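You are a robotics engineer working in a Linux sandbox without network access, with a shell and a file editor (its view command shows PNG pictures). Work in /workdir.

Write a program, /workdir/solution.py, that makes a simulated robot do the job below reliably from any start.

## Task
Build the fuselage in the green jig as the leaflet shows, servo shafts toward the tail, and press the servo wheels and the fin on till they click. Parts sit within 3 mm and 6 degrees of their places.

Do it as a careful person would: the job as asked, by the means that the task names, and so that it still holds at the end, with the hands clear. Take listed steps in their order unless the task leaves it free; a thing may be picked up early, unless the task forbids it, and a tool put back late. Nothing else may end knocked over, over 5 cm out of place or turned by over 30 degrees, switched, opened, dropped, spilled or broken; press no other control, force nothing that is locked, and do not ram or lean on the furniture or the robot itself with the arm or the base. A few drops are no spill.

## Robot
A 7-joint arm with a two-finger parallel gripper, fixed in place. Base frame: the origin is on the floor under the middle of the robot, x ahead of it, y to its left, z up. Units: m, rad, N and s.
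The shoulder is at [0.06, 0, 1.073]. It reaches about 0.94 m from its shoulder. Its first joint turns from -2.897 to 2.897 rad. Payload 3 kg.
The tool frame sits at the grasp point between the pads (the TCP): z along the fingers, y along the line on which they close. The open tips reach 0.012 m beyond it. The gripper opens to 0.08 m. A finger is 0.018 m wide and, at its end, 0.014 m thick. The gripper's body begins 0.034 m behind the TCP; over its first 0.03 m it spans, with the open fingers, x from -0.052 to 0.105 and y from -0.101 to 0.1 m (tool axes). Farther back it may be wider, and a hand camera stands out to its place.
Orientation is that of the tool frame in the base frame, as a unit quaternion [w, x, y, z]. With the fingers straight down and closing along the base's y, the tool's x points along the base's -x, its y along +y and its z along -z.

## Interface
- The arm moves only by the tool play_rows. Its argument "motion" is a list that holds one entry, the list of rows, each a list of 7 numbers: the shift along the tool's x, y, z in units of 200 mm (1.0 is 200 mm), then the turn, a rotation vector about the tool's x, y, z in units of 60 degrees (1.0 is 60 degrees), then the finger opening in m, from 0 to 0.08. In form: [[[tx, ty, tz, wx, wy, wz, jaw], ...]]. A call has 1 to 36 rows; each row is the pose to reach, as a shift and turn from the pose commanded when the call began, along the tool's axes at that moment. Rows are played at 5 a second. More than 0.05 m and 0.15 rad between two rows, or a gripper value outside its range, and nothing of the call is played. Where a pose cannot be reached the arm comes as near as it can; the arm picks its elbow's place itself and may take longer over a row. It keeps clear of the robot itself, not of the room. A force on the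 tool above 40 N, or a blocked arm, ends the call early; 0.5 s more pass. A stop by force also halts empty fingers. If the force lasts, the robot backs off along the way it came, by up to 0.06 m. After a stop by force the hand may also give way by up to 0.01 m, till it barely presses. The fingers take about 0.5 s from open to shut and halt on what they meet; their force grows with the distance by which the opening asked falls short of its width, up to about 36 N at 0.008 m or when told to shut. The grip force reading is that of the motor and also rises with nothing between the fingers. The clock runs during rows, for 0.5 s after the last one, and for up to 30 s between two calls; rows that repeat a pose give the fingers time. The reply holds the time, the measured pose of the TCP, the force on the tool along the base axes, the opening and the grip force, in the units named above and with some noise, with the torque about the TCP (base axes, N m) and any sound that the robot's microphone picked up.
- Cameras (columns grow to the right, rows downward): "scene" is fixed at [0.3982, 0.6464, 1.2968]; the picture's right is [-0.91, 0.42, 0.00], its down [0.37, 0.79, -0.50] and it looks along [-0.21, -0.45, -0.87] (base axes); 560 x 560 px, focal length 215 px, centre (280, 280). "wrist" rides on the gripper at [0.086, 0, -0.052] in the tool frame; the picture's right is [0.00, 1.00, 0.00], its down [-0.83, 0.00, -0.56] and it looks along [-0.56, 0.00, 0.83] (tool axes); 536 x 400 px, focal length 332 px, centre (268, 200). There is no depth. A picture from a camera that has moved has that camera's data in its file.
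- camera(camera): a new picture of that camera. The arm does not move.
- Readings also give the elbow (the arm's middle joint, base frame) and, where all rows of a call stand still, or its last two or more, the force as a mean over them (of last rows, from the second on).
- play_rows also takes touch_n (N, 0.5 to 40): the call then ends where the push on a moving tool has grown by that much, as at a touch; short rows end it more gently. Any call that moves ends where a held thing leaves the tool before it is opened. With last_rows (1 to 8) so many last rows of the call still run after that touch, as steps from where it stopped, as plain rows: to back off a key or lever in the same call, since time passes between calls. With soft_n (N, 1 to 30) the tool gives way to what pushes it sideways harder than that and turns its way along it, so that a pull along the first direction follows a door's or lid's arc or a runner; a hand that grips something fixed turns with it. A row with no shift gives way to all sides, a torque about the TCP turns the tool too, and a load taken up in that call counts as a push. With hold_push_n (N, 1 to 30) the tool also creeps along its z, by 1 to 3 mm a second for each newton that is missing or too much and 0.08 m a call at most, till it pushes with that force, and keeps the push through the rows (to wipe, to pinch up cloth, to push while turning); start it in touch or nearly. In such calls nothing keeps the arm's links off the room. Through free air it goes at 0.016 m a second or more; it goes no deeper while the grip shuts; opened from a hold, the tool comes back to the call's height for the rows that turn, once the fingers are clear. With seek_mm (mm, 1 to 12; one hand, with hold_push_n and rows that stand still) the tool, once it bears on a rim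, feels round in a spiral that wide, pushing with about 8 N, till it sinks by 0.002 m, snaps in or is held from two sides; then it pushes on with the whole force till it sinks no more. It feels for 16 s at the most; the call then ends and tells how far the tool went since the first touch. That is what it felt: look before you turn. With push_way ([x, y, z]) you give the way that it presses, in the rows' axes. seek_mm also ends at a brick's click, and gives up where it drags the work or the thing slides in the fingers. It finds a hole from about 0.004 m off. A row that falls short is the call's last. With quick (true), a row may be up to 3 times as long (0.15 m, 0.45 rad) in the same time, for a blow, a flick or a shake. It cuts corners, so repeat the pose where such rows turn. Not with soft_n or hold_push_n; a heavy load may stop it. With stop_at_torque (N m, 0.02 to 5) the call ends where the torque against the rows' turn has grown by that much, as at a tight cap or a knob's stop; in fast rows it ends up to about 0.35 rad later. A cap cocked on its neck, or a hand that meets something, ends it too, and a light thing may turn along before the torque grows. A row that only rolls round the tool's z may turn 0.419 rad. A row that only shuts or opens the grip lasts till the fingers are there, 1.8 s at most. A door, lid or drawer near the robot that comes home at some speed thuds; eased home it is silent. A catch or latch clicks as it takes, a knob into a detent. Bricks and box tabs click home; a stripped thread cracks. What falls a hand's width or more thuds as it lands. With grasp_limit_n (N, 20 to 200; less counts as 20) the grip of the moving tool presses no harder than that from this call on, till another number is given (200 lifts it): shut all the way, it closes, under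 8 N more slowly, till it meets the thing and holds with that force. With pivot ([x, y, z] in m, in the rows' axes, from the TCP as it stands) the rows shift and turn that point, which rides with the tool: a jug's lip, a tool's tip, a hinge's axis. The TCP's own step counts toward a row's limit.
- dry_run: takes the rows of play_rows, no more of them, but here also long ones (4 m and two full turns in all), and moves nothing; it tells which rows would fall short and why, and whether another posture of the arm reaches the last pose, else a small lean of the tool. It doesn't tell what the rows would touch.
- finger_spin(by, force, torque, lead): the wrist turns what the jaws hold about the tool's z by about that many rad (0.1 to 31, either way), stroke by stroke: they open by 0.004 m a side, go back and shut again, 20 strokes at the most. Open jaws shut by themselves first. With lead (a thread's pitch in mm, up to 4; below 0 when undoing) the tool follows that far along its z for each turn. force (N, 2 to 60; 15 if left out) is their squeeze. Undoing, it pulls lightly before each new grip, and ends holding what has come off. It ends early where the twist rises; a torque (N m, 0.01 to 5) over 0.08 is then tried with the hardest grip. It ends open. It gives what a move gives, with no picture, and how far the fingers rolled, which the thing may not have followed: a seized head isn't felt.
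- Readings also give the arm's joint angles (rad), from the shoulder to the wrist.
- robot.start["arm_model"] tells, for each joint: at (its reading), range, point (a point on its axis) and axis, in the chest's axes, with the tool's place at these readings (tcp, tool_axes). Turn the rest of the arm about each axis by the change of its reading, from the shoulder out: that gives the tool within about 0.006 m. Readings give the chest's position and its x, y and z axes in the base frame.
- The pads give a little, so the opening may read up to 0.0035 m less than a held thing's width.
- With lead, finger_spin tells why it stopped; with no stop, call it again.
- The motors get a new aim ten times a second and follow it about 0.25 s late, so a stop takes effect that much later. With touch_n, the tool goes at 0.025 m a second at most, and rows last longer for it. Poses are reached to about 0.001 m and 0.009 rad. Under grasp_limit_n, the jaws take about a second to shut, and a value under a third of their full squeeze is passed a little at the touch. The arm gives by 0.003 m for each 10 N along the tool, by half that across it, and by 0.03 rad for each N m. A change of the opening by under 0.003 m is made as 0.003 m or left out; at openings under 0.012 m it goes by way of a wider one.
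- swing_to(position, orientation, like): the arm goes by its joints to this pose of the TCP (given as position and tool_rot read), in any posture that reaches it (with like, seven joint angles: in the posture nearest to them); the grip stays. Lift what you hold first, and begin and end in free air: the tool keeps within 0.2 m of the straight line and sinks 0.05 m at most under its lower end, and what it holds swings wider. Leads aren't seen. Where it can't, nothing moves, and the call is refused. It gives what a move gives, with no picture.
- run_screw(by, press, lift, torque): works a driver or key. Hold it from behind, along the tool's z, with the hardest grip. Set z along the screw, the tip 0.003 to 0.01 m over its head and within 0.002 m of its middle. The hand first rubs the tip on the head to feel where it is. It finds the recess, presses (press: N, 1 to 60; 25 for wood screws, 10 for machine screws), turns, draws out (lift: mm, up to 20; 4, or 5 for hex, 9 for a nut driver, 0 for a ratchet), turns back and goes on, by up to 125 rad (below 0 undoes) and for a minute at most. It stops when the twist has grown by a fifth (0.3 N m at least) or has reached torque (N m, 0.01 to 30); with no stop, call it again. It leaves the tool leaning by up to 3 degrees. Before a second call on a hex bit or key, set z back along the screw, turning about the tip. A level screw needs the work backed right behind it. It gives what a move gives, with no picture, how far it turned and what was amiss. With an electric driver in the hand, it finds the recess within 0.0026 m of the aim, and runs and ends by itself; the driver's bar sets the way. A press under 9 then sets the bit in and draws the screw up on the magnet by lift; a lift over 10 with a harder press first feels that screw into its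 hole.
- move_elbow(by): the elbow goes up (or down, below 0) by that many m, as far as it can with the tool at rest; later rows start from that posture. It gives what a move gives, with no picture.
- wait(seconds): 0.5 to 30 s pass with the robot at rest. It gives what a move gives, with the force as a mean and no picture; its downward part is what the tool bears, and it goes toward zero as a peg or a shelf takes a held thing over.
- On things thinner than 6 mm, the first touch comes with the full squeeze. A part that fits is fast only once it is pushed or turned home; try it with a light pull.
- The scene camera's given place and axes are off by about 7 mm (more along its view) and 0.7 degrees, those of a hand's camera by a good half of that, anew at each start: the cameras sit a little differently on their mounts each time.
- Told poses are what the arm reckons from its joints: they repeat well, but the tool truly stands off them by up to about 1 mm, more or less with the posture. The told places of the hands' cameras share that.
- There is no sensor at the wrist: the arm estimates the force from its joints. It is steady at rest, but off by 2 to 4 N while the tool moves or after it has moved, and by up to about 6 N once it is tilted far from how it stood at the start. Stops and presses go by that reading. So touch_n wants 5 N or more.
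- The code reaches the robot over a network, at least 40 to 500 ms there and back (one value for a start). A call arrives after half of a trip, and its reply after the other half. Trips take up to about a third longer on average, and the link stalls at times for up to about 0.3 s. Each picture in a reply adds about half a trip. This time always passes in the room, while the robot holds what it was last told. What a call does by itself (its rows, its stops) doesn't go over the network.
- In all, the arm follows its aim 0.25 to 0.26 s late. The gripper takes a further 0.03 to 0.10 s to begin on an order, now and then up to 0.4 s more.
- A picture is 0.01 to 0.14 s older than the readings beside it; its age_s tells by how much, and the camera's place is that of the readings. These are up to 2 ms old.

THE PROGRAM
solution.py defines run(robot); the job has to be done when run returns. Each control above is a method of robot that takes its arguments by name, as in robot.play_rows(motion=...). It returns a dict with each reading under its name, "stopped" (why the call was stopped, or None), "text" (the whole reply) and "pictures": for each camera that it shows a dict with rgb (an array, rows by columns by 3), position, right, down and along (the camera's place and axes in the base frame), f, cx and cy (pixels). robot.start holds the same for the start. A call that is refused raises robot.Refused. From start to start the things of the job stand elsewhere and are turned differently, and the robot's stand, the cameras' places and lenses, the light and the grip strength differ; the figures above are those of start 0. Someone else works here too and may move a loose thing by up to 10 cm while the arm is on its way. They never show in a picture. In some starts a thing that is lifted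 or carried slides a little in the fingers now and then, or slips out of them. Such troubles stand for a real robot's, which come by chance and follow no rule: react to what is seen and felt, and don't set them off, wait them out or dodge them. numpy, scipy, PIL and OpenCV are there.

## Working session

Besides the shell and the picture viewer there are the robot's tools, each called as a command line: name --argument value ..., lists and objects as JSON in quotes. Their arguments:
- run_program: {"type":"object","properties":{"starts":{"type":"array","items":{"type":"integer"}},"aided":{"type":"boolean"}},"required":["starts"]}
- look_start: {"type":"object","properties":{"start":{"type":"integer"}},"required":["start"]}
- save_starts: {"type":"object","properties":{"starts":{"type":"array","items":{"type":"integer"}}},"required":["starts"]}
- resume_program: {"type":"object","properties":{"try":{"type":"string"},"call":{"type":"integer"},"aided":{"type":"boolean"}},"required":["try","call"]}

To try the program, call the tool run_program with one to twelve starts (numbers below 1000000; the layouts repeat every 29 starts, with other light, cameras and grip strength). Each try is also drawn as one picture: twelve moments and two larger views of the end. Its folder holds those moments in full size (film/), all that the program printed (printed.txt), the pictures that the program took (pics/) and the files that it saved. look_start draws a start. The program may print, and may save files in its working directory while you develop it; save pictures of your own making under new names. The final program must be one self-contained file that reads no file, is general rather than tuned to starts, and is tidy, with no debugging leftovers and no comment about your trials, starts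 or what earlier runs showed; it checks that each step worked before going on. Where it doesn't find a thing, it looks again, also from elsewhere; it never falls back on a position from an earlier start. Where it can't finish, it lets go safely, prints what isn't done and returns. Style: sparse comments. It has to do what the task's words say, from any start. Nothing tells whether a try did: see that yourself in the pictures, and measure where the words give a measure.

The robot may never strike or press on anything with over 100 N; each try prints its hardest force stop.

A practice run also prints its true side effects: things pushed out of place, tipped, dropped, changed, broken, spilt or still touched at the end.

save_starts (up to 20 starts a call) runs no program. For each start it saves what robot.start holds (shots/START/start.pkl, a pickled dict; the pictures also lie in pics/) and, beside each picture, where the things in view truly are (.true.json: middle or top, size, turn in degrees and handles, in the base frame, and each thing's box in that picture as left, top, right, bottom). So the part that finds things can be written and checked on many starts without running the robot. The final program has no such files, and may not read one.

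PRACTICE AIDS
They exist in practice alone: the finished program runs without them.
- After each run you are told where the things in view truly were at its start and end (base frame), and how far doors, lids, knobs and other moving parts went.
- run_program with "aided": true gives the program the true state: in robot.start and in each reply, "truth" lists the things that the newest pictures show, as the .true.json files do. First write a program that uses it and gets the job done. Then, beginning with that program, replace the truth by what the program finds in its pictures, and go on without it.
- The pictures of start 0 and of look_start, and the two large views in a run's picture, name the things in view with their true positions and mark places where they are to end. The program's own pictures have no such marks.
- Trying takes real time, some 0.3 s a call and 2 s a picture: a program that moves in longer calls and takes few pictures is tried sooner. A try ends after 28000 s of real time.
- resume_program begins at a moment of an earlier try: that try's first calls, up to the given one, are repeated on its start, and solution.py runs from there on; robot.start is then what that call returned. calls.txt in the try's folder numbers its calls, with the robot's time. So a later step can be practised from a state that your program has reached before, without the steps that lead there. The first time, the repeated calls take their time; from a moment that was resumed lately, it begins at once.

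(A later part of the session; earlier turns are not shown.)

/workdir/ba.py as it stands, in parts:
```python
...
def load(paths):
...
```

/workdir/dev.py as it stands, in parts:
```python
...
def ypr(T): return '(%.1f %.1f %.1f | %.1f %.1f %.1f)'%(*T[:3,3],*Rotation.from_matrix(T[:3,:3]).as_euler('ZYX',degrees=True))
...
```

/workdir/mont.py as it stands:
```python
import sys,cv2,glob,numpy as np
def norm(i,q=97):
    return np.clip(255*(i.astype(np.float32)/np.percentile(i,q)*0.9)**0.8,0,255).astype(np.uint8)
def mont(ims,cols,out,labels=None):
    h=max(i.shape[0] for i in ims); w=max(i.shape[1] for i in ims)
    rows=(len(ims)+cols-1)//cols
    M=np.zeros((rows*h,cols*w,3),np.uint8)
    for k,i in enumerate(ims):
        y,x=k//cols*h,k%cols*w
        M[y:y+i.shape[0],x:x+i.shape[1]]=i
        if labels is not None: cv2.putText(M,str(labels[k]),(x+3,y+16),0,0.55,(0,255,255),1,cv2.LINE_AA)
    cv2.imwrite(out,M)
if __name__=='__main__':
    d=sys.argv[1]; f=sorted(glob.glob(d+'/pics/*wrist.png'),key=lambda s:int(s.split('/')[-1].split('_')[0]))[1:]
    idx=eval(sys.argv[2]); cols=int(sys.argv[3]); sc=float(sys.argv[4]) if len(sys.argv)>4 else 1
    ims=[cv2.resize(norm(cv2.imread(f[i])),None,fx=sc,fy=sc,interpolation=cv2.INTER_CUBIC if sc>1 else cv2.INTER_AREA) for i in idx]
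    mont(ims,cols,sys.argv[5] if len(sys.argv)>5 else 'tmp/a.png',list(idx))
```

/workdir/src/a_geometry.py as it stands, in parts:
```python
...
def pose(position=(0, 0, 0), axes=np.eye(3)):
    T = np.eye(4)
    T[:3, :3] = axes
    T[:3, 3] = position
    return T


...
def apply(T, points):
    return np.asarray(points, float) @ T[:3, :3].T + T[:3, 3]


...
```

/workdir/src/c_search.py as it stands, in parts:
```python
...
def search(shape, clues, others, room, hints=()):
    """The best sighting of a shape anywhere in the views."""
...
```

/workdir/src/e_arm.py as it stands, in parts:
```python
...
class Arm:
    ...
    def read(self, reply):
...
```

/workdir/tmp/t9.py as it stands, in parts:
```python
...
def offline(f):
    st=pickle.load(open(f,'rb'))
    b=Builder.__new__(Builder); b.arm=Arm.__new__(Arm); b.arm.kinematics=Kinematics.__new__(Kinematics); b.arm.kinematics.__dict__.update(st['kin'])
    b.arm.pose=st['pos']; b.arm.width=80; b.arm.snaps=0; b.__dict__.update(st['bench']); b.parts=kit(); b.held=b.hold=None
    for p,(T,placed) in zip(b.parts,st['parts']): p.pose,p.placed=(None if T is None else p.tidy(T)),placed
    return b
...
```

```bash
cd /workdir; cat src/c_edges.py src/c_search.py
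```

```text
# ---------------------------------------------------------------- pictures

class View:
    """A picture, the pose of its camera, and the bodies of the hand that show in it."""

    def __init__(self, picture, camera, hand=()):
        self.rgb = np.asarray(picture['rgb'])
        self.f = picture['f']
        self.centre = np.array([picture['cx'], picture['cy']]) - 0.5
        self.size = np.array(self.rgb.shape[1::-1])
        self.camera = camera
        self.hand = list(hand)
        self.smooth = cv2.GaussianBlur(self.rgb.astype(np.float32), (0, 0), 0.6)

    def project(self, points):
        c = (points - self.camera[:3, 3]) @ self.camera[:3, :3]
        return c[..., :2] / np.maximum(c[..., 2:], 1e-3) * self.f + self.centre

    def rays(self, pixels):
        flat = (np.asarray(pixels, float) - self.centre) / self.f
        return np.concatenate([flat, np.ones_like(flat[..., :1])], -1) @ self.camera[:3, :3].T

    def at_height(self, pixels, z):
        rays, eye = self.rays(pixels), self.camera[:3, 3]
        return eye + rays * (z - eye[2]) / np.minimum(rays[..., 2:], -1e-3)

    def inside(self, pixels, border=3):
        return ((pixels > border) & (pixels < self.size - 1 - border)).all(-1)

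    def visible(self, points, bodies, slack=0.4):
        """Which points are in the picture and not behind one of the (shape, pose) bodies."""
        pixels = self.project(points)
        shown = self.inside(pixels)
        for shape, T in [(s, self.camera @ T) for s, T in self.hand] + list(bodies):
            back = inv(T)
            eye, local = apply(back, self.camera[:3, 3]), apply(back, points)
            for prism in shape.prisms:
                outline = self.project(apply(T, prism.corners))
                near = shown & ((pixels >= outline.min(0)) & (pixels <= outline.max(0))).all(1)
                if near.any():
                    shown[near] = ~prism.hides(local[near], eye, slack)
        return shown


def sample(image, pixels):
    flat = pixels.reshape(len(pixels), -1, 2).astype(np.float32)
    values = cv2.remap(image, flat, None, cv2.INTER_LINEAR, borderMode=cv2.BORDER_REPLICATE)
    return values.reshape(pixels.shape[:-1] + image.shape[2:])


def contours(shape, eye, creases=True):
    """The edge samples that face an eye: indices, points, and whether they are on the rim."""
    sight = unit(eye - shape.points)
    d1, d2 = (shape.n1 * sight).sum(1), (shape.n2 * sight).sum(1)
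    rim = (d1 > 0) != (d2 > 0)
    crease = (d1 > 0.08) & (d2 > 0.08) & (shape.bend < 0.87) & creases
    index = np.flatnonzero(rim | crease)
    rim, radius = rim[index], shape.radius[index, None]
    both = (shape.n1 + shape.n2)[index] / (1 + shape.bend[index, None])
    out = unit(np.cross(shape.tangent[index], sight[index]))
    out *= np.where((out * both).sum(1) < 0, -1, 1)[:, None]
    points = shape.points[index] + radius * (np.where(rim[:, None], out, unit(both)) - both)
    return index, points, out, rim


class Trace:
    """Where a body's edges should be in a view, and the steps in colour found near them."""

    def __init__(self, view, shape, T, others=(), most=700):
        self.view = view
        index, points, out, rim = contours(shape, apply(inv(T), view.camera[:3, 3]))
        placed = apply(T, points)
        pixels = view.project(placed)
        along = view.project(placed + shape.tangent[index] @ T[:3, :3].T * 0.1) - pixels
        keep = view.inside(pixels) & (np.linalg.norm(along, axis=1) * 10 * shape.length[index] > 1.5)
        self.stride = 1 + int(keep.sum() // (2 * most))
        keep &= np.arange(len(keep)) % self.stride == 0
        keep[keep] = view.visible(placed[keep], [(shape, T), *others])
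        self.index, self.points, self.rim = index[keep], points[keep], rim[keep]
        self.pixels, self.along = pixels[keep], unit(along[keep])
        self.normal = self.along @ np.array([[0, -1], [1, 0]])
        outward = view.project(placed[keep] + out[keep] @ T[:3, :3].T * 0.1) - self.pixels
        self.normal *= np.where((self.normal * outward).sum(1) < 0, -1, 1)[:, None]
        self.paint = shape.paint[self.index]
        self.weight = np.minimum(shape.share[self.index], 1) * np.where(self.rim, 1, 0.5)

    def __len__(self):
        return len(self.index)

    def search(self, reach, peaks=4):
        """Finds the clearest steps in colour across each edge sample."""
        offsets = np.arange(-reach - 1.5, reach + 1.6, 0.5)
        line = self.pixels[:, None] + offsets[:, None] * self.normal[:, None]
        left, mid, right = (sample(self.view.smooth, line + s * self.along[:, None]) for s in (-1.3, 0, 1.3))
        colour = (left + mid + right) / 3
        slope = np.linalg.norm(colour[:, 2:] - colour[:, :-2], axis=2)
        sideways = np.linalg.norm(left - right, axis=2)[:, 2:-2] / 2.6
        a, b, c = slope[:, :-2], slope[:, 1:-1], slope[:, 2:]
        contrast = b / (colour[:, 2:-2].mean(2) + 25)
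        strength = contrast ** 2 / (contrast ** 2 + 0.09 ** 2) * b ** 2 / (b ** 2 + 6 * sideways ** 2 + 4)
        strength *= (b > a) & (b >= c) & self.view.inside(line[:, 2:-2], 1)
        place = offsets[2:-2] + 0.25 * (a - c) / np.minimum(a + c - 2 * b, -1e-6)
        best = np.argsort(-strength * (1 + contrast) / (1 + (offsets[2:-2] / reach) ** 2), axis=1)[:, :peaks]
        self.found = np.clip(np.take_along_axis(place, best, 1), -reach - 1, reach + 1)
        self.strength = np.take_along_axis(strength, best, 1)

    def match(self, T, spread):
        """Per sample: the distance to the likeliest step, and how much it counts."""
        moved = ((self.view.project(apply(T, self.points)) - self.pixels) * self.normal).sum(1)
        gaps = self.found - moved[:, None]
        likely = self.strength * np.exp(-0.5 * (gaps / spread) ** 2)
        total = likely.sum(1)
        self.fit = likely.max(1)
        return (likely * gaps).sum(1) / (total + 1e-9), self.weight * total / (total + 0.25)

    def jacobian(self, T):
        """Pixels across each edge for a step of the body along its own axes."""
        to_camera = inv(self.view.camera) @ T
        c = apply(to_camera, self.points)
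        depth = c[:, 2:]
        gain = np.c_[self.normal, -(self.normal * c[:, :2] / depth).sum(1)] * self.view.f / depth
        gain = gain @ to_camera[:3, :3]
        return np.c_[gain, np.cross(self.points, gain)]


class Fit:
    """A body's pose, refined till its edges lie on those in the views."""

    def __init__(self, shape, guess, views, others=(), prior=None, reaches=(8, 4, 2.5), start=None):
        prior = stiffness(10, 10) if prior is None else prior
        self.pose = T = guess if start is None else start
        self.score, self.samples, self.information = 0.0, 0.0, np.zeros((6, 6))
        for reach in reaches:
            self.traces = [t for t in (Trace(v, shape, T, others) for v in views) if len(t) > 3]
            if not self.traces:
                return
            for trace in self.traces:
                trace.search(reach)
            for spread in np.geomspace(reach / 2, max(reach / 5, 0.6), 6):
                H, g = np.zeros((6, 6)), np.zeros(6)
                for trace in self.traces:
                    gap, weight = trace.match(T, spread)
                    J = trace.jacobian(T)
                    weighted = J.T * weight / (0.5 + spread) ** 2
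                    H += weighted @ J
                    g += weighted @ gap
                T = nudged(T, np.linalg.solve(H + prior, 1.3 * g + prior @ difference(T, guess)))
        for trace in self.traces:
            trace.match(T, 0.9)
        self.pose, self.information = T, H
        self.samples = sum(t.weight.sum() for t in self.traces)
        self.score = sum(t.weight @ t.fit for t in self.traces) / self.samples


# ---------------------------------------------------------------- looking for parts

# log of red over green, of blue over green, and of brightness, all against the table's
PAINTS = {'table': (0, 0, 0), 'paper': (0.02, -0.05, 0), 'green': (-0.24, -0.16, -0.55), 'floor': (0.14, -0.27, 0),
          'rack': (0.29, -0.4, -0.9), 'wood': (0.18, -0.3, -0.5), 'ply': (0.37, -0.53, -0.7),
          'dowel': (0.3, -0.5, -0.4), 'black': (0, 0.01, -1.35), 'grey': (-0.02, 0.02, -0.7),
          'white': (0.04, -0.03, -0.2), 'red': (1.2, -0.13, -0.85), 'navy': (-0.2, 0.3, -1.4),
          'blue': (-0.19, 0.53, -1.1), 'yellow': (0.23, -1.3, -0.8), 'burnt': (0.38, -0.33, -1.3)}
LABELS = {paint: k for k, paint in enumerate([*PAINTS, 'beyond', 'hand'])}
RANDOM = np.random.default_rng(0)


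class Clues:
    """A view at half size, compared with the bodies that are known to be in it."""

    def __init__(self, view, bodies):
        self.view = view
        small = cv2.resize(view.smooth, None, fx=0.5, fy=0.5, interpolation=cv2.INTER_AREA)
        self.labels = np.full(small.shape[:2], LABELS['beyond'], np.uint8)
        self.outlines = np.zeros_like(self.labels)
        self.add([(TABLE, np.eye(4)), (FIXTURES, np.eye(4)), *bodies])
        logs = np.log(small + 6)
        light = logs.mean(2)
        known = self.labels < len(PAINTS)
        expected = np.array([*PAINTS.values(), (0, 0, 0), (0, 0, 0)], np.float32)[self.labels]
        tones = np.dstack([logs[..., 0] - logs[..., 1], logs[..., 2] - logs[..., 1], light])
        plain = np.isin(self.labels, [LABELS[p] for p in ('table', 'green', 'floor')]) & (small.max(2) < 250)
        self.tones = tones - np.median((tones - expected)[plain if plain.sum() > 300 else ...].reshape(-1, 3), 0)
        self.noise = 0.9 / np.exp(light)
        shade = np.where(known, self.tones[..., 2] - expected[..., 2], -0.2)
        window = int(view.f * 22 / max(view.camera[2, 3], 100)) * 2 + 1
        self.tones[..., 2] -= (cv2.medianBlur(np.clip(shade * 50 + 170, 0, 255).astype(np.uint8), window) - 170.0) / 50
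        dx, dy = (cv2.Sobel(np.log(view.smooth + 20), -1, *way) / 8 for way in ((1, 0), (0, 1)))
        slant = np.dstack([(dy * dy - dx * dx).sum(2), -2 * (dx * dy).sum(2)])
        slant /= (np.linalg.norm(slant, axis=2) + 0.07 ** 2)[..., None]
        self.slant = cv2.resize(slant, None, fx=0.5, fy=0.5, interpolation=cv2.INTER_AREA)

    def add(self, bodies):
        view = self.view
        prisms = [(apply(T, p.corners)[:, 2].max(), p, T) for shape, T in bodies for p in shape.prisms]
        fingers = [(1e3, p, view.camera @ T) for shape, T in view.hand for p in shape.prisms]
        for _, prism, T in sorted(prisms, key=lambda entry: entry[0]) + fingers:
            faces = self.faces(prism, T)
            cv2.fillPoly(self.outlines, faces[:len(prism.rings)], 0, shift=2)
            for face in faces[len(prism.rings):]:
                cv2.fillPoly(self.labels, [face], LABELS[prism.side_paint], shift=2)
            cv2.fillPoly(self.labels, faces[:len(prism.rings)], LABELS[prism.paint], shift=2)
            cv2.polylines(self.outlines, faces, True, 1, 2, shift=2)
        self.maps = {}

    def faces(self, prism, T):
        """The rings of the near end, then the near sides, in quarters of the small picture's pixels."""
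        to_camera = inv(self.view.camera) @ T
        eye = inv(to_camera)[:3, 3] @ prism.axes
        near = prism.hi if eye[2] > prism.lo else prism.lo
        ends = [[prism.lift(corner, w) for corner in (prism.a, prism.b)] for w in (prism.lo, prism.hi)]
        sides = np.stack([*ends[0], *ends[1][::-1]], 1)[((eye[:2] - prism.a) * prism.normal).sum(1) > 0]
        polygons = [apply(to_camera, face) for face in [*(prism.lift(ring, near) for ring in prism.rings), *sides]]
        return [((c[:, :2] / c[:, 2:] * self.view.f + self.view.centre - 0.5) * 2).astype(np.int32)
                for c in map(in_front, polygons)]

    def density(self, paint):
        tone = np.array(PAINTS[paint], np.float32)
        depth = np.linalg.norm(tone[:2])
        u, v = tone[:2] / depth if depth else (1, 0)
        a, b, light = (self.tones - tone).transpose(2, 0, 1)
        gloss = 0.3 if paint in ('red', 'navy', 'blue', 'yellow') else 0.13
        base = 0.012 if paint == 'table' else 0.02
        spreads = (base + gloss * depth + self.noise, base + gloss * depth / 4 + self.noise,
                   0.16 if paint == 'table' else 0.25 if paint in ('rack', 'green', 'floor', 'paper') else 0.4)
        misfit = sum((x / s) ** 2 for x, s in zip((a * u + b * v, b * u - a * v, light), spreads))
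        return (1 + misfit / 6) ** -4.5 / (15 * spreads[0] * spreads[1] * spreads[2])

    def evidence(self, paint):
        """From -1 to 1: how much better the paint explains each pixel than what is known to be there."""
        if 'known' not in self.maps:
            known = np.zeros(self.labels.shape, np.float32)
            for name, label in LABELS.items():
                there = cv2.dilate((self.labels == label).astype(np.uint8), np.ones((3, 3), np.uint8))
                if name in PAINTS and there.any():
                    known = np.maximum(known, self.density(name) * there)
            self.maps['known'] = known
        if paint not in self.maps:
            own, known = self.density(paint), self.maps['known']
            trust = np.ones(len(LABELS), np.float32)
            trust[[LABELS['paper'], LABELS['beyond'], LABELS['hand']]] = 0.5, 0.3, 0
            self.maps[paint] = (own - known - 0.1) / (own + known + 0.2) * trust[self.labels]
        return self.maps[paint]

    def layers(self, paints, blur):
        """The paints' evidence and the unexplained edges, blurred by some mm, with an empty border."""
        fresh = np.where(self.labels == LABELS['hand'], 0, 1 - 0.6 * self.outlines)[..., None].astype(np.float32)
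        stack = np.dstack([*(self.evidence(p) for p in paints), self.slant * fresh])
        sigma = max(0.5, blur * self.view.f / 2 / max(self.view.camera[2, 3], 100))
        stack = cv2.GaussianBlur(stack, (0, 0), sigma)
        stack[..., -2:] *= 0.7 + 1.2 * sigma
        return np.pad(stack, ((1, 1), (1, 1), (0, 0)))


def in_front(polygon, near=20):
    """A polygon in a camera's axes, cut off where it comes too near."""
    ahead = polygon[:, 2] > near
    if ahead.all():
        return polygon
    kept = []
    for a, b in zip(polygon, np.roll(polygon, -1, 0)):
        kept += [a] if a[2] > near else []
        kept += [a + (b - a) * (near - a[2]) / (b[2] - a[2])] if (a[2] > near) != (b[2] > near) else []
    return np.array(kept or [(-1e3, 0, near)])


class Scorer:
    """Rates many poses of a shape at once by a few of its surface and edge points."""

    def __init__(self, shape, clues, blur, count):
        paints = sorted(set(shape.skin_paint))
        skin = RANDOM.choice(len(shape.skin), count)
        share = shape.share * np.where(shape.bend < 0.87, 1, 0.15)
        edge = RANDOM.choice(len(shape.points), count, p=share / share.sum())
        self.points = np.c_[np.vstack([shape.skin[skin], shape.points[edge]]), np.ones(2 * count)].T.astype(np.float32)
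        normals = np.vstack([shape.skin_normal[skin], shape.n1[edge], shape.n2[edge]])
        feet = np.vstack([shape.skin[skin], shape.points[edge], shape.points[edge]])
        self.planes = np.c_[normals, -(normals * feet).sum(1)].T.astype(np.float32)
        self.tangent = shape.tangent[edge].T.astype(np.float32)
        self.sharp = (shape.bend[edge] < 0.87) * np.float32(0.4)
        self.paint = np.searchsorted(paints, shape.skin_paint[skin])
        self.layers = [(c.view, c.layers(paints, blur)) for c in clues]
        self.middle, self.count = shape.middle, count

    def __call__(self, poses):
        total, views, n = np.zeros(len(poses)), np.zeros(len(poses)), self.count
        middles = place_all(poses, self.middle[None])[:, 0]
        for view, layers in self.layers:
            shown = np.flatnonzero(view.inside(view.project(middles), -40))
            to_camera = (inv(view.camera) @ poses[shown])[:, :3].astype(np.float32)
            x, y, z = (to_camera @ self.points).transpose(1, 0, 2)
            z = np.maximum(z, 20)
            x, y = x / z, y / z
            rows, columns, depth = layers.shape
            cell = (np.clip(y * (view.f / 2) + (view.centre[1] + 2.5) / 2, 0, rows - 1).astype(np.int32) * columns
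                    + np.clip(x * (view.f / 2) + (view.centre[0] + 2.5) / 2, 0, columns - 1).astype(np.int32)) * depth
            eye = -np.einsum('nij,ni->nj', to_camera[..., :3], to_camera[..., 3])
            facing = (eye @ self.planes[:3] + self.planes[3]) / np.linalg.norm(eye - self.middle, axis=1)[:, None]
            flat = layers.ravel()
            colour = flat[cell[:, :n] + self.paint]
            tx, ty, tz = (to_camera[..., :3] @ self.tangent).transpose(1, 0, 2)
            tx, ty = tx - x[:, n:] * tz, ty - y[:, n:] * tz
            slant = ((tx * tx - ty * ty) * flat[cell[:, n:] + depth - 2]
                     + 2 * tx * ty * flat[cell[:, n:] + depth - 1]) / (np.hypot(tx, ty) + 1e-6)
            one, other = facing[:, n:2 * n] > 0, facing[:, 2 * n:] > 0
            total[shown] += (4 * (colour * np.maximum(facing[:, :n], 0)).mean(1)
                             + 2.5 * (slant * ((one != other) + (one & other) * self.sharp)).mean(1))
            views[shown] += (colour != 0).mean(1)
        return total / (views + 0.7)


def proposals(shape, clues, count):
    """Random resting poses that put the shape over pixels of its own paint."""
    names, areas = np.unique(shape.skin_paint, return_counts=True)
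    paint = names[areas.argmax()]
    odds = [(np.maximum(cv2.blur(c.evidence(paint), (2, 2)) - 0.3, 0) + 0.01 * (1 - c.outlines) * (c.labels == 0)
             * np.linalg.norm(c.slant, axis=2) ** 2 + 1e-6).ravel() * (c.labels.ravel() < len(PAINTS)) for c in clues]
    source = RANDOM.choice(len(clues), count, p=unit(np.sqrt([float(o.sum()) + 1e-9 for o in odds])) ** 2)
    faces = np.array([(0, 0, 0)] * 9 + [(1, 0, 0), (-1, 0, 0)] * 2 + [(0, 1, 0), (0, -1, 0), (2, 0, 0)]) * math.pi / 2
    lean = RANDOM.normal(size=(count, 3)) * (0.4, 0.4, 0) * RANDOM.choice([0, 0, 0.3, 1], (count, 1))
    axes = (Rotation.from_rotvec(RANDOM.uniform(0, 2 * math.pi, (count, 1)) * EZ) * Rotation.from_rotvec(lean)
            * Rotation.from_rotvec(RANDOM.choice(faces, count))).as_matrix()
    poses = np.tile(np.eye(4), (count, 1, 1))
    poses[:, :3, :3] = axes
    rest = np.where(RANDOM.random(count) < 0.85, RANDOM.choice([0, 0, 4, 4, 8, 16], count), RANDOM.uniform(0, 80, count))
    poses[:, 2, 3] = rest - (axes[:, 2] @ shape.corners.T).min(1)
    spots = np.einsum('nij,nj->ni', axes, RANDOM.choice(shape.skin[shape.skin_paint == paint], count))
    for k, (clue, chance) in enumerate(zip(clues, odds)):
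        mine = source == k
        cells = np.searchsorted(np.cumsum(chance, dtype=float), RANDOM.random(mine.sum()) * chance.sum(dtype=float))
        pixels = np.c_[cells % clue.labels.shape[1], cells // clue.labels.shape[1]] * 2 + 0.5
        heights = (poses[mine, 2, 3] + spots[mine, 2])[:, None]
        poses[mine, :2, 3] = (clue.view.at_height(pixels, heights) - spots[mine])[:, :2]
    middles = place_all(poses, shape.middle[None])[:, 0, :2]
    return poses[((middles > TABLE.low[:2]) & (middles < TABLE.high[:2])).all(1)]


def climb(shape, poses, clues, level=False):
    """Improves the best of many poses by ever smaller random steps, and returns the few that lead."""
    half = (shape.high - shape.low) / 2
    arms = np.sqrt((half ** 2).sum() - half ** 2) + 4
    pace = min(6.0, 2.5 + half.max() / 20)
    scorer = Scorer(shape, clues, 0.6 * pace, 48)
    scores = scorer(poses)
    for k, (kept, tries, size) in enumerate([(120, 10, 1), (60, 14, 1), (36, 20, 0.8), (24, 24, 0.6), (16, 30, 0.45),
                                             (12, 36, 0.3), (8, 40, 0.2), (8, 40, 0.15)]):
        if k == 3:
            scorer = Scorer(shape, clues, 1.0, 150)
        poses = poses[np.argsort(-scores)[:kept]]
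        steps = RANDOM.normal(size=(len(poses), tries, 6)) * (RANDOM.random((len(poses), tries, 6)) < 0.5) * pace * size
        steps[:, 0] = 0
        steps = steps.reshape(-1, 6)
        children = np.repeat(poses, tries, 0)
        middles = place_all(children, shape.middle[None])[:, 0] + steps[:, :3] * (1, 1, 0.6 * (not level))
        if level:
            children[:, :3, :3] = Rotation.from_rotvec(steps[:, 5:] / arms[2] * EZ).as_matrix() @ children[:, :3, :3]
        else:
            children[:, :3, :3] = children[:, :3, :3] @ Rotation.from_rotvec(steps[:, 3:] / arms).as_matrix()
        children[:, :3, 3] = middles - children[:, :3, :3] @ shape.middle
        scores = scorer(children).reshape(-1, tries)
        poses, scores = children[np.arange(len(poses)) * tries + scores.argmax(1)], scores.max(1)
    order = np.argsort(-scores)
    return poses[order], scores[order]


CUBE_TURNS = [pose(axes=R) for R in Rotation.create_group('O').as_matrix()]


def agreement(shape, T, clues, others):
    """From -1 to 1: how well the colours in the views go with the shape at this pose."""
    picks = np.arange(0, len(shape.skin), 1 + len(shape.skin) // 500)
    points, normals, paints = apply(T, shape.skin[picks]), shape.skin_normal[picks] @ T[:3, :3].T, shape.skin_paint[picks]
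    total, area = 0.0, 1.0
    for clue in clues:
        facing = (unit(clue.view.camera[:3, 3] - points) * normals).sum(1)
        shown = facing > 0.25
        shown[shown] = clue.view.visible(points[shown], [(shape, T), *others])
        for paint in set(paints[shown]):
            mine = shown & (paints == paint)
            total += facing[mine] @ sample(clue.evidence(paint), clue.view.project(points[mine]) / 2 - 0.25)
            area += facing[mine].sum()
    return total / area


def best_views(clues, shape, T, count=4):
    """The views that show most of a body, and from nearest."""
    points = apply(T, shape.skin[::1 + len(shape.skin) // 40])

    def worth(clue):
        return clue.view.visible(points, []).mean() ** 2 / np.linalg.norm(clue.view.camera[:3, 3] - points.mean(0))

    return sorted([c for c in clues if worth(c) > 0], key=worth)[-count:]


class Sighting:
    """A pose of a shape, fitted to the views and rated by its edges and colours."""

    def __init__(self, shape, guess, clues, others, prior=None, reaches=(5, 3, 2.5)):
        fit = Fit(shape, guess, [c.view for c in clues], others, prior, reaches)
        self.pose, self.prior, self.edges = fit.pose, prior, fit.score
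        self.colours = agreement(shape, fit.pose, clues, others)
        self.quality = self.rank = self.edges + 0.4 * self.colours
        self.found = self.quality > 0.42


def tool_prior(hold, mm, degrees):
    """How well a body's pose is known, given in the axes of the frame that holds it."""
    carry = adjoint(hold)
    return carry.T @ stiffness(mm, degrees) @ carry


def levelled(shape, T):
    """The pose turned about the shape's middle so that it lies on its nearest face."""
    k = np.abs(T[2, :3]).argmax()
    up = T[:3, k] * np.sign(T[2, k])
    middle = apply(T, shape.middle)
    return pose(middle, rotation(unit(np.cross(up, EZ)) * math.acos(min(up[2], 1)))) @ shift(*-middle) @ T


def rested(shape, T, room):
    """The pose lying flat on what is under it, or None where that is not level ground."""
    T = levelled(shape, T)
    points = apply(T, shape.cloud)
    bottom = points[:, 2].min()
    ground = room.height(points[points[:, 2] < bottom + 0.5], 2)
    level = np.median(ground)
    return shift(z=level - bottom) @ T if abs(level - bottom) < 9 and (np.abs(ground - level) < 0.3).mean() > 0.55 else None


def settle(shape, guesses, clues, others, room):
    """The best sighting near one of the guesses. Lying flat and being upright count in its favour."""
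    sightings = []
    for guess in guesses:
        near = best_views(clues, shape, guess, 5)
        free = Sighting(shape, guess, near, others, stiffness(3, 8))
        lowest = apply(free.pose, shape.corners)[:, 2].min()
        free.rank = free.quality + 0.03 * min(lowest + 1.5, 0)
        sightings.append(free)
        flat = rested(shape, free.pose, room) if (shape.high - shape.low).max() < 90 else None
        if flat is not None:
            prior = tool_prior(pose(axes=flat[:3, :3]), (3, 3, 0.12), (0.25, 0.25, 8))
            sightings.append(Sighting(shape, flat, near, others, prior, (8, 4, 2.5)))
            sightings[-1].rank = sightings[-1].quality + 0.07
    return max(sightings, key=lambda s: s.rank + 0.03 * s.pose[2, 2])


def search(shape, clues, others, room, hints=()):
    """The best sighting of a shape anywhere in the views."""
    poses, _ = climb(shape, np.array([*proposals(shape, clues, 5000), *hints] or [np.eye(4)]), clues)
    about = [shift(*shape.middle) @ R @ shift(*-shape.middle) for R in CUBE_TURNS]
    near = best_views(clues, shape, poses[0], 5)
    turned = np.array([poses[0] @ R for R in about])
    upright, _ = climb(shape, turned[turned[:, 2, 2] > 0.5], near)
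    turned, _ = climb(shape, turned, near)
    leaders = []
    for T in [*hints, *turned[:3], upright[0], *poses[:3]]:
        if all(max(apart(T, other)) > 3 for other in leaders):
            leaders.append(T)
    return settle(shape, leaders, clues, others, room)
```

```bash
cd /workdir; cat dev.py; cat tmp/t9.py; cat top.py | head -40; python3 - <<'E'
import pickle,numpy as np
o=pickle.load(open('runs/017_start9/out.pkl','rb'))
print(len(o))
import collections
c=collections.Counter()
import re
for yaw,z,r,lean,q,s,t in o:
    c[re.sub(r'[-\d.]+','#',t)[:260]]+=1
for k,v in c.most_common(): print(v,k)
E
```

```text
import sys,os,glob,pickle,json,time
sys.path.insert(0,'/workdir')
for f in sorted(glob.glob('/workdir/src/*.py')): exec(compile(open(f).read(),f,'exec'))
from mont import mont,norm
def things(i):
    t=json.load(open(f'/workdir/shots/{i}/pics/000_scene.true.json'))['things']
    tw=json.load(open(f'/workdir/shots/{i}/pics/000_wrist.true.json'))['things']
    for x in tw:
        if not any(y['name']==x['name'] and y['centre']==x['centre'] for y in t): t.append(x)
    return t
def true_jig(t):
    F=[x for x in t if x['name'] in('forked former','firewall','low former','window former')]
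    X={'forked former':-15,'firewall':97,'low former':209,'window former':321}
    R=turn(EZ,F[0]['yaw']-90)
    o=np.mean([np.array(x['centre'])*1000-apply(R,(X[x['name']],105,0)) for x in F],0); o[2]=740
    return pose(o)@R
def draw(view,bodies,s=3,crop=None,others=(),col=(0,255,0)):
    im=cv2.resize(norm(view.rgb[...,::-1]),None,fx=s,fy=s,interpolation=cv2.INTER_CUBIC); allp=[]
    for k,(sh,T) in enumerate(bodies):
        t=Trace(view,sh,T,[b for j,b in enumerate(bodies) if j!=k]+list(others),most=5000)
        for p,a,r in zip(t.pixels,t.along,t.rim):
            q=(p+.5)*s-.5; allp.append(q)
            if col is None: continue
            cv2.line(im,tuple(((q-a*1.2)*16).astype(int)),tuple(((q+a*1.2)*16).astype(int)),col if r else (0,255,255),1,cv2.LINE_AA,4)
    if crop:
        c=(np.min(allp,0)+np.max(allp,0))/2 if allp else np.zeros(2); w,h=(crop,crop) if np.isscalar(crop) else crop
        x=int(np.clip(c[0]-w/2,0,max(im.shape[1]-w,0))); y=int(np.clip(c[1]-h/2,0,max(im.shape[0]-h,0))); im=im[y:y+h,x:x+w]
    return im
def ypr(T): return '(%.1f %.1f %.1f | %.1f %.1f %.1f)'%(*T[:3,3],*Rotation.from_matrix(T[:3,:3]).as_euler('ZYX',degrees=True))
def hand_at(mount,jaw): return [(FINGERS[s],inv(mount)@shift(y=s*jaw/2)) for s in (-1,1)]
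class Data:
    def __init__(s,n):
        d=sorted(glob.glob(f'/workdir/runs/01[0-9]_start{n}/log.pkl'))[0]
        L=s.L=pickle.load(open(d,'rb')); s.J,s.M,cams=pickle.load(open(d.replace('log','cal'),'rb')); s.n=n
        allv=L['views']+[v for t,c in L['close'] for v in c]
        V=[None if v is None else View(v[1],c,hand_at(s.M,80)) for v,c in zip(allv,cams)]
        k=len(L['views']); s.survey=V[:k]; s.things=[t for t in L['things'] if 'yaw' in t]
        for t in s.things: t['at']=apply(inv(s.J),np.array(t['centre'])*1000); t['hd']=(t['yaw']-heading(s.J)+180)%360-180
        s.close=[(t,[v for v in V[k+2*i:k+2*i+2] if v is not None]) for i,(t,c) in enumerate(L['close'])]
        for t,_ in s.close: t['at']=apply(inv(s.J),np.array(t['centre'])*1000); t['hd']=(t['yaw']-heading(s.J)+180)%360-180
def crop(view,p,mm=40,out=160):
    c=view.project(np.array(p,float)); r=mm*view.f/np.linalg.norm(view.camera[:3,3]-p); s=out/(2*r)
    return cv2.warpAffine(norm(view.rgb[...,::-1]),np.array([[-s,0,out/2+s*c[0]],[0,-s,out/2+s*c[1]]]),(out,out),flags=cv2.INTER_CUBIC)
def notes(run):
    out=[]
    with open(f'/workdir/runs/{run}/notes.pkl','rb') as f:
        while True:
            try: out.append(pickle.load(f))
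            except EOFError: return out
def note_views(n):
    return [View(dict(rgb=cv2.imdecode(b,1),f=f,cx=c[0]+.5,cy=c[1]+.5),cam,list(zip((FINGERS[-1],FINGERS[1]),H))) for b,f,c,cam,H in n['views']]
_K=[]
def KIT():
    if not _K: _K.extend(kit())
    return _K
def note_bodies(n,*without): return [(FIXTURES,np.eye(4))]+[(LEAFLET,n['leaflet'])]+[(p.shape,T) for i,(p,T) in enumerate(zip(KIT(),n['poses'])) if T is not None and i not in without]
def truths(run):
    out={}
    with open(f'/workdir/runs/{run}/truth.pkl','rb') as f:
        while True:
            try: c,t=pickle.load(f); out[c]=t
            except EOFError: return out
exec(open('/workdir/dev.py').read())
def offline(f):
    st=pickle.load(open(f,'rb'))
    b=Builder.__new__(Builder); b.arm=Arm.__new__(Arm); b.arm.kinematics=Kinematics.__new__(Kinematics); b.arm.kinematics.__dict__.update(st['kin'])
    b.arm.pose=st['pos']; b.arm.width=80; b.arm.snaps=0; b.__dict__.update(st['bench']); b.parts=kit(); b.held=b.hold=None
    for p,(T,placed) in zip(b.parts,st['parts']): p.pose,p.placed=(None if T is None else p.tidy(T)),placed
    return b
if __name__=='__main__':
  for f in sys.argv[1:]:
    b=offline(f)
    for p in b.parts:
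        if p.placed: continue
        t=time.time(); bl=b.in_the_way(p); pl=Planner(b,p).direct()
        msg='%s %s'%(p.name,[x.name for x in bl])
        if pl: msg+=' %s w%.0f %s %.2f'%(ypr(pl.grip.tool),pl.grip.width,np.round(pl.openings),pl.cost)
        else:
            pl=Planner(b,p).staging(); msg+=' final %d holds %d STAGE %s'%(len(Planner(b,p).final_grips()),len(Planner(b,p).holds(p.grips)),pl and (ypr(pl.target),ypr(pl.grip.tool),round(pl.cost,2)))
        print(msg,'%.1fs'%(time.time()-t)); p.pose=p.goal; p.placed=True
"""top.py states... : top views"""
__name0__=__name__; __name__='x'
exec(open('/workdir/tmp/t9.py').read())
COL=dict(green=(90,140,70),floor=(150,200,220),rack=(60,90,130),wood=(90,150,200),ply=(50,110,170),dowel=(80,170,230),black=(30,30,30),grey=(130,130,130),white=(255,255,255),red=(30,30,220),navy=(100,30,20),blue=(220,90,20),yellow=(0,220,240),paper=(235,235,235),hand=(255,0,255))
def topview(b,s=0.55,extra=()):
    im=np.full((int(720*s),int(920*s),3),200,np.uint8)
    px=lambda p:np.c_[(p[:,0]+216)*s,(460-p[:,1])*s]
    pr=[(apply(T,p.corners)[:,2].max(),p,T) for sh,T in b.bodies()+list(extra) for p in sh.prisms]
    for _,p,T in sorted(pr,key=lambda e:e[0]):
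        h=cv2.convexHull((px(apply(T,np.vstack([p.lift(p.a,p.lo),p.lift(p.a,p.hi)])))*8).astype(np.int32))
        if p.paint!='hand': cv2.fillPoly(im,[h],COL[p.paint],cv2.LINE_AA,3)
        cv2.polylines(im,[h],True,(255,0,255) if p.paint=='hand' else (60,60,60),1,cv2.LINE_AA,3)
    r=px(apply(inv(b.jig),[[0,0,0]]))[0]
    for R in (330,840): cv2.circle(im,tuple(r.astype(int)),int(R*s),(0,0,255),1)
    for p in b.parts:
        if p.pose is not None and p.pose[2,2]<0.995 and p.axis!=1: cv2.putText(im,'%.0f'%np.degrees(np.arccos(p.pose[2,2])),tuple((px(apply(p.pose,[p.shape.middle]))[0]+8).astype(int)),0,0.45,(0,0,160),1,cv2.LINE_AA)
    return im
if __name0__=='__main__':
    fs=[f if '/' in f else f'lay/{f}.pkl' for f in sys.argv[1:]]
    mont([topview(offline(f)) for f in fs],3,'/workdir/tmp/a.png',[f.split('/')[-1] for f in fs])
200
133 every row is in reach
25 would fall short: row # (row #: the arm is stretched; short by # m and # rad; no clear posture reaches the last pose from here)
18 would fall short: row # (row #: joint # at its end (# is at the shoulder); short by # m and # rad; another posture of the arm reaches the last pose)
13 would fall short: row # (row #: the arm would meet the robot's body; short by # m and # rad; another posture of the arm reaches the last pose)
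5 would fall short: row # (row #: the arm is stretched; short by # m and # rad; no clear posture reaches the last pose from here; it does with the tool turned by [#, #, #] rad about the base axes)
3 would fall short: row # (row #: joint #, # at its end (# is at the shoulder); short by # m and # rad; another posture of the arm reaches the last pose)
1 would fall short: row # (row #: the arm can't take that pose from this posture; short by # m and # rad; another posture of the arm reaches the last pose)
1 would fall short: row # (row #: joint #, # at its end (# is at the shoulder); short by # m and # rad; no clear posture reaches the last pose from here; it does with the tool turned by [#, #, #] rad about the base axes)
1 would fall short: row # (row #: the arm would meet the robot's body; short by # m and # rad; no clear posture reaches the last pose from here; it does with the tool turned by [#, #, #] rad about the base axes)
```

```bash
cd /workdir; python3 - <<'E'
import pickle,numpy as np,re
o=pickle.load(open('runs/017_start9/out.pkl','rb'))
def code(t):
    if 'every row' in t: return 'ok'
    m=re.search(r'short by ([\d.]+) m',t).group(1)
    return ('S' if 'stretched' in t else 'B' if 'body' in t else 'J'+re.search(r'joint ([\d, ]+) at',t).group(1).replace(', ','') if 'joint' in t else 'P')+':%d'%(float(m)*1000)
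import itertools
rows={}
for yaw,z,r,lean,q,s,t in o: rows.setdefault((yaw,z,lean,r>500),[]).append('%d:%s/%s(q4 %.2f)'%(r,code(t),'%.1f'%s,q[3]))
for k,v in rows.items(): print(k[:3],' '.join(v))
E
python3 - <<'E'
import pickle,numpy as np
st=pickle.load(open('/workdir/lay/9.pkl','rb')); k=st['kin']
np.set_printoptions(precision=2,suppress=True)
print(k['limits']); print(k['point']); print(k['axis']); print(k['rest'])
E
```

```text
(0, 765, 0) 300:ok/1.7(q4 2.97) 270:ok/inf(q4 3.05) 240:J47:55/inf(q4 3.13) 210:B:104/inf(q4 3.20)
(0, 765, 15) 300:ok/inf(q4 3.05) 270:P:82/inf(q4 3.12) 240:J4:90/inf(q4 3.18) 210:B:142/inf(q4 3.23)
(0, 765, -15) 300:ok/0.3(q4 2.82) 270:ok/0.7(q4 2.91) 240:ok/inf(q4 3.00) 210:ok/inf(q4 3.08)
(0, 765, 0) 790:ok/0.4(q4 0.80) 805:S:5/inf(q4 0.55)
(0, 765, 20) 850:ok/0.5(q4 0.77) 865:S:7/inf(q4 0.55)
(0, 765, 35) 885:ok/inf(q4 0.55) 900:S:16/inf(q4 0.56)
(0, 765, 50) 910:S:16/inf(q4 0.55) 925:S:31/inf(q4 0.99)
(0, 860, 0) 300:ok/inf(q4 3.04) 270:B:13/inf(q4 3.13) 240:B:53/inf(q4 3.22) 210:B:77/inf(q4 3.32)
(0, 860, 15) 300:B:24/inf(q4 3.18) 270:B:57/inf(q4 3.27) 240:J47:93/inf(q4 3.37) 210:J47:119/inf(q4 3.48)
(0, 860, -15) 300:ok/0.5(q4 2.86) 270:ok/0.9(q4 2.96) 240:ok/inf(q4 3.05) 210:J47:29/inf(q4 3.14)
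(0, 860, 0) 790:ok/0.2(q4 0.91) 805:ok/0.7(q4 0.63)
(0, 860, 20) 850:ok/0.1(q4 0.95) 865:ok/0.5(q4 0.73)
(0, 860, 35) 885:ok/0.1(q4 0.93) 900:ok/0.6(q4 0.68)
(0, 860, 50) 910:ok/0.8(q4 0.78) 925:S:6/inf(q4 0.55)
(120, 765, 0) 300:ok/1.7(q4 2.97) 270:ok/inf(q4 3.05) 240:ok/inf(q4 3.13) 210:ok/inf(q4 3.20)
(120, 765, 15) 300:ok/inf(q4 3.05) 270:ok/inf(q4 3.12) 240:ok/inf(q4 3.18) 210:B:36/inf(q4 3.23)
(120, 765, -15) 300:ok/0.3(q4 2.82) 270:ok/0.7(q4 2.91) 240:ok/inf(q4 3.00) 210:ok/inf(q4 3.08)
(120, 765, 0) 790:ok/0.4(q4 0.80) 805:S:5/inf(q4 0.55)
(120, 765, 20) 850:ok/0.5(q4 0.77) 865:S:8/inf(q4 0.55)
(120, 765, 35) 885:ok/inf(q4 0.55) 900:S:17/inf(q4 0.69)
(120, 765, 50) 910:S:17/inf(q4 0.55) 925:S:32/inf(q4 0.99)
(120, 860, 0) 300:ok/inf(q4 3.04) 270:ok/inf(q4 3.13) 240:J4:22/inf(q4 3.22) 210:J4:57/inf(q4 3.32)
(120, 860, 15) 300:ok/inf(q4 3.18) 270:J4:37/inf(q4 3.27) 240:J4:70/inf(q4 3.37) 210:B:109/inf(q4 3.48)
(120, 860, -15) 300:ok/0.5(q4 2.86) 270:ok/0.9(q4 2.96) 240:ok/inf(q4 3.05) 210:ok/inf(q4 3.14)
(120, 860, 0) 790:ok/0.2(q4 0.91) 805:ok/0.7(q4 0.63)
(120, 860, 20) 850:ok/0.1(q4 0.95) 865:ok/0.5(q4 0.73)
(120, 860, 35) 885:ok/0.1(q4 0.93) 900:ok/0.6(q4 0.68)
(120, 860, 50) 910:ok/0.8(q4 0.78) 925:S:7/inf(q4 0.55)
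(180, 765, 0) 300:ok/1.7(q4 2.97) 270:ok/inf(q4 3.05) 240:ok/inf(q4 3.13) 210:ok/inf(q4 3.20)
(180, 765, 15) 300:ok/inf(q4 3.05) 270:ok/inf(q4 3.12) 240:ok/inf(q4 3.18) 210:B:36/inf(q4 3.23)
(180, 765, -15) 300:ok/0.3(q4 2.82) 270:ok/0.7(q4 2.91) 240:ok/inf(q4 3.00) 210:ok/inf(q4 3.08)
(180, 765, 0) 790:ok/0.4(q4 0.80) 805:S:5/inf(q4 0.55)
(180, 765, 20) 850:ok/0.5(q4 0.77) 865:S:8/inf(q4 0.55)
(180, 765, 35) 885:ok/inf(q4 0.55) 900:S:17/inf(q4 0.57)
(180, 765, 50) 910:S:17/inf(q4 0.55) 925:S:32/inf(q4 0.99)
(180, 860, 0) 300:ok/inf(q4 3.04) 270:ok/inf(q4 3.13) 240:J4:22/inf(q4 3.22) 210:J4:57/inf(q4 3.32)
(180, 860, 15) 300:ok/inf(q4 3.18) 270:J4:36/inf(q4 3.27) 240:B:83/inf(q4 3.37) 210:J4:94/inf(q4 3.48)
(180, 860, -15) 300:ok/0.5(q4 2.86) 270:ok/0.9(q4 2.96) 240:ok/inf(q4 3.05) 210:ok/inf(q4 3.14)
(180, 860, 0) 790:ok/0.2(q4 0.91) 805:ok/0.7(q4 0.63)
(180, 860, 20) 850:ok/0.1(q4 0.95) 865:ok/0.5(q4 0.73)
(180, 860, 35) 885:ok/0.1(q4 0.93) 900:ok/0.6(q4 0.68)
(180, 860, 50) 910:ok/0.8(q4 0.78) 925:S:7/inf(q4 0.55)
(-60, 765, 0) 300:ok/1.7(q4 2.97) 270:ok/inf(q4 3.05) 240:ok/inf(q4 3.13) 210:ok/inf(q4 3.20)
(-60, 765, 15) 300:ok/inf(q4 3.05) 270:ok/inf(q4 3.12) 240:ok/inf(q4 3.18) 210:B:30/inf(q4 3.23)
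(-60, 765, -15) 300:ok/0.3(q4 2.82) 270:ok/0.7(q4 2.91) 240:ok/inf(q4 3.00) 210:ok/inf(q4 3.08)
(-60, 765, 0) 790:ok/0.4(q4 0.80) 805:S:5/inf(q4 0.55)
(-60, 765, 20) 850:ok/0.5(q4 0.77) 865:S:8/inf(q4 0.55)
(-60, 765, 35) 885:ok/inf(q4 0.55) 900:S:17/inf(q4 0.68)
(-60, 765, 50) 910:S:18/inf(q4 0.55) 925:S:32/inf(q4 0.99)
(-60, 860, 0) 300:ok/inf(q4 3.04) 270:ok/inf(q4 3.13) 240:J4:22/inf(q4 3.22) 210:J4:57/inf(q4 3.32)
(-60, 860, 15) 300:ok/inf(q4 3.18) 270:J4:38/inf(q4 3.27) 240:J4:70/inf(q4 3.37) 210:J4:98/inf(q4 3.48)
(-60, 860, -15) 300:ok/0.5(q4 2.86) 270:ok/0.9(q4 2.96) 240:ok/inf(q4 3.05) 210:ok/inf(q4 3.14)
(-60, 860, 0) 790:ok/0.2(q4 0.91) 805:ok/0.7(q4 0.63)
(-60, 860, 20) 850:ok/0.1(q4 0.95) 865:ok/0.5(q4 0.73)
(-60, 860, 35) 885:ok/0.1(q4 0.93) 900:ok/0.6(q4 0.68)
(-60, 860, 50) 910:ok/0.8(q4 0.78) 925:S:7/inf(q4 0.55)
(-120, 765, 0) 300:ok/1.7(q4 2.97) 270:ok/inf(q4 3.05) 240:ok/inf(q4 3.13) 210:ok/inf(q4 3.20)
(-120, 765, 15) 300:ok/inf(q4 3.05) 270:ok/inf(q4 3.12) 240:ok/inf(q4 3.18) 210:B:36/inf(q4 3.23)
(-120, 765, -15) 300:ok/0.3(q4 2.82) 270:ok/0.7(q4 2.91) 240:ok/inf(q4 3.00) 210:ok/inf(q4 3.08)
(-120, 765, 0) 790:ok/0.4(q4 0.80) 805:S:5/inf(q4 0.55)
(-120, 765, 20) 850:ok/0.5(q4 0.77) 865:S:8/inf(q4 0.55)
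(-120, 765, 35) 885:ok/inf(q4 0.55) 900:S:17/inf(q4 0.55)
(-120, 765, 50) 910:S:17/inf(q4 0.55) 925:S:31/inf(q4 0.99)
(-120, 860, 0) 300:ok/inf(q4 3.04) 270:ok/inf(q4 3.13) 240:J4:22/inf(q4 3.22) 210:J4:57/inf(q4 3.32)
(-120, 860, 15) 300:ok/inf(q4 3.18) 270:J4:38/inf(q4 3.27) 240:J4:70/inf(q4 3.37) 210:B:108/inf(q4 3.48)
(-120, 860, -15) 300:ok/0.5(q4 2.86) 270:ok/0.9(q4 2.96) 240:ok/inf(q4 3.05) 210:ok/inf(q4 3.14)
(-120, 860, 0) 790:ok/0.2(q4 0.91) 805:ok/0.7(q4 0.63)
(-120, 860, 20) 850:ok/0.1(q4 0.95) 865:ok/0.5(q4 0.73)
(-120, 860, 35) 885:ok/0.1(q4 0.93) 900:ok/0.6(q4 0.68)
(-120, 860, 50) 910:ok/0.8(q4 0.78) 925:S:6/inf(q4 0.55)
[[-2.86 -1.73 -2.86  0.1  -2.86 -0.58 -3.65]
 [ 2.86  1.73  2.86  3.04  2.86  3.12  2.08]]
[[  59.9     0.09 1072.9 ]
 [  59.9     0.09 1072.9 ]
 [ -99.88   86.32 1331.5 ]
 [ -41.29   52.71 1378.9 ]
 [ 289.47 -131.76 1274.9 ]
 [ 289.47 -131.76 1274.9 ]
 [ 366.37 -174.37 1167.9 ]]
[[ 0.    0.    1.  ]
 [ 0.47  0.88  0.  ]
 [-0.51  0.27  0.82]
 [ 0.49  0.87  0.01]
 [ 0.78 -0.43 -0.46]
 [ 0.48  0.87  0.  ]
 [-0.    0.   -1.  ]]
[-0.49 -0.61 -0.02  2.66 -0.01  1.09 -0.51]
```

```bash
cd /workdir; cat > tmp/l1.py <<'E'
__name__='x'
exec(open('/workdir/tmp/t9.py').read())
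for n in range(29):
    b=offline(f'lay/{n}.pkl'); ax=apply(inv(b.jig),b.arm.kinematics.point[0]); s=[]
    for i,p in enumerate(b.parts):
        if p.pose is None: s.append(p.name+' NONE'); continue
        m=apply(p.pose,p.shape.middle); r=np.linalg.norm((m-ax)[:2]); tilt=np.degrees(np.arccos(p.pose[2,2])) if p.axis!=1 else np.degrees(np.arcsin(abs(p.pose[2,1])))
        if tilt>6 or r>800 or r<330: s.append('%s t%.0f r%.0f z%.0f'%(p.name[:9] if ' ' not in p.name else p.name.split()[1],tilt,r,m[2]))
    print(n,'boom',ypr(b.parts[8].pose),'|','; '.join(s))
E
python3 tmp/l1.py; grep -h "down True" runs/015_*/log.txt | head -12
```

```text
0 boom (32.7 -43.7 22.8 | -6.6 0.9 -0.6) | battery t90 r371 z11; plate t14 r604 z13; wheel t66 r489 z14; hatch t1 r822 z14
1 boom (38.0 -37.2 23.5 | 156.9 -0.0 -0.1) | servo t17 r423 z18; hatch t1 r832 z14
2 boom (202.7 164.3 7.1 | 6.0 0.8 0.3) | receiver t0 r873 z21
3 boom (172.1 -36.2 23.9 | 9.4 -0.0 0.6) | plate t14 r584 z13; tailplane t0 r316 z14
4 boom (115.0 -98.1 24.7 | 0.0 -0.0 0.0) | hatch t1 r809 z14
5 boom (115.0 -98.1 24.9 | -0.0 -0.0 0.2) | battery t0 r880 z16; plate t16 r599 z14; servo t0 r860 z16
6 boom (115.0 -98.0 24.8 | 0.0 -0.0 0.6) | receiver t10 r463 z23; tailplane t1 r305 z14
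7 boom (35.7 -40.5 22.6 | -14.8 1.8 3.8) | receiver t0 r850 z21
8 boom (114.9 -98.1 24.5 | 0.0 -0.1 0.3) | battery t0 r879 z16; former t0 r817 z41; servo t90 r544 z6
9 boom (39.8 158.1 6.8 | -8.8 0.8 -0.3) | side t0 r324 z33; plate t14 r262 z17; servo t0 r319 z16; dowel t1 r326 z20; tailplane t0 r262 z14
10 boom (19.5 -30.2 23.8 | -24.3 2.9 6.5) | receiver t0 r811 z21; boom t7 r577 z30; plate t15 r680 z15; servo t90 r472 z6
11 boom (61.6 -42.1 22.2 | 172.0 1.1 -2.6) | receiver t90 r443 z8; plate t16 r636 z16; hatch t1 r871 z14
12 boom (115.0 -98.1 24.6 | 0.0 -0.0 0.7) | side t1 r312 z35; wheel t67 r522 z13
13 boom (21.9 -30.6 23.2 | 165.4 -0.1 -1.1) | tailplane t1 r324 z14
14 boom (148.9 -28.5 26.0 | 178.0 0.9 -1.3) | plate t1 r839 z2; wheel t30 r556 z9
15 boom (-51.5 -67.5 6.5 | -178.6 0.8 -2.3) | plate t0 r856 z2
16 boom (-0.5 -30.8 21.7 | 145.2 0.1 -21.6) | receiver t13 r803 z24; former t0 r817 z41; boom t22 r692 z28; plate t15 r688 z13; servo t90 r679 z6
17 boom (76.9 -80.9 16.2 | 161.3 -2.9 -6.4) | receiver t90 r477 z8; side t0 r250 z36; side t0 r294 z37; boom t7 r386 z22; plate t13 r625 z10; servo t90 r495 z6; wheel t10 r612 z9; hatch t1 r836 z14
18 boom (114.9 -98.1 24.5 | 0.1 0.0 2.0) | side t0 r328 z38; servo t90 r498 z6; tailplane t0 r270 z14
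19 boom (115.0 -98.1 24.9 | 0.0 -0.0 -0.0) | battery t58 r468 z16; receiver t90 r652 z8; servo t0 r306 z16; wheel t70 r848 z27; hatch t1 r820 z14
20 boom (165.3 24.5 25.4 | -7.0 1.0 3.8) | plate t16 r305 z12; tailplane t1 r328 z14
21 boom (248.6 39.2 22.7 | 0.5 0.6 0.2) | side t0 r257 z33; wheel t66 r417 z13; hatch t1 r804 z14; tailplane t1 r297 z14
22 boom (215.2 6.2 25.2 | -17.7 1.5 1.7) | receiver t63 r565 z20; plate t13 r660 z10; hatch t1 r816 z14
23 boom (115.0 -98.1 24.9 | 0.0 -0.0 0.5) | receiver t0 r806 z21; side t1 r288 z35; plate t14 r531 z11; wheel t11 r457 z9; tailplane t0 r267 z14
24 boom (-50.4 -22.0 18.6 | 150.0 5.0 -2.9) | receiver t90 r497 z13; plate t0 r849 z2
25 boom (209.0 -30.3 25.5 | -1.5 1.5 0.9) | plate t16 r412 z12; hatch t1 r881 z14
26 boom (14.4 -98.6 23.3 | 2.1 -6.6 -0.6) | boom t7 r532 z29; plate t0 r869 z2; wheel t32 r550 z9
27 boom (115.0 -98.2 24.7 | 0.0 -0.1 0.1) | plate t0 r838 z2; servo t0 r283 z16
28 boom (114.9 -98.0 24.9 | -0.0 -0.0 0.3) | receiver t90 r745 z8; plate t16 r583 z13; tailplane t0 r330 z14
383 down True 12.33 [0.3, 2.0, 0.3] [-0.5 -0.3 -0.6|-0.1 -0.1 0.1]
420 down True 23.53 [-1.9, -0.1, -0.2] [0.5 0.3 -0.5|-0.1 -0.2 0.0]
546 down True 13.45 [2.2, 0.4, -1.0] [0.7 -0.5 -1.5|-0.1 -0.0 0.1]
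580 down True 13.13 [1.4, 0.0, 0.7] [-0.5 0.3 -1.5|0.0 0.3 -0.1]
613 down True 12.80 [1.3, -0.9, 2.1] [-0.1 0.4 -1.9|-0.2 0.0 -0.0]
646 down True 13.21 [-0.1, -0.6, -1.6] [-0.1 0.2 -1.6|-0.1 -0.0 0.0]
679 down True 13.12 [0.9, 0.8, 1.2] [-0.6 0.8 -1.5|-0.0 0.1 -0.1]
712 down True 13.44 [-0.6, 0.4, -0.5] [0.1 0.0 -1.2|0.0 0.1 0.3]
745 down True 13.30 [0.6, -0.6, 4.3] [0.1 1.3 -1.4|0.1 0.2 -0.3]
90 down True 31.92 [-0.9, -0.9, 4.6] [0.1 0.1 -1.7|0.1 -0.1 0.0]
367 down True 13.64 [0.1, 1.1, 2.2] [-0.7 -0.6 -2.0|0.1 -0.1 0.3]
543 down True 16.23 [0.5, 0.8, 2.5] [-0.1 -0.5 -0.8|-0.0 0.1 0.0]
```

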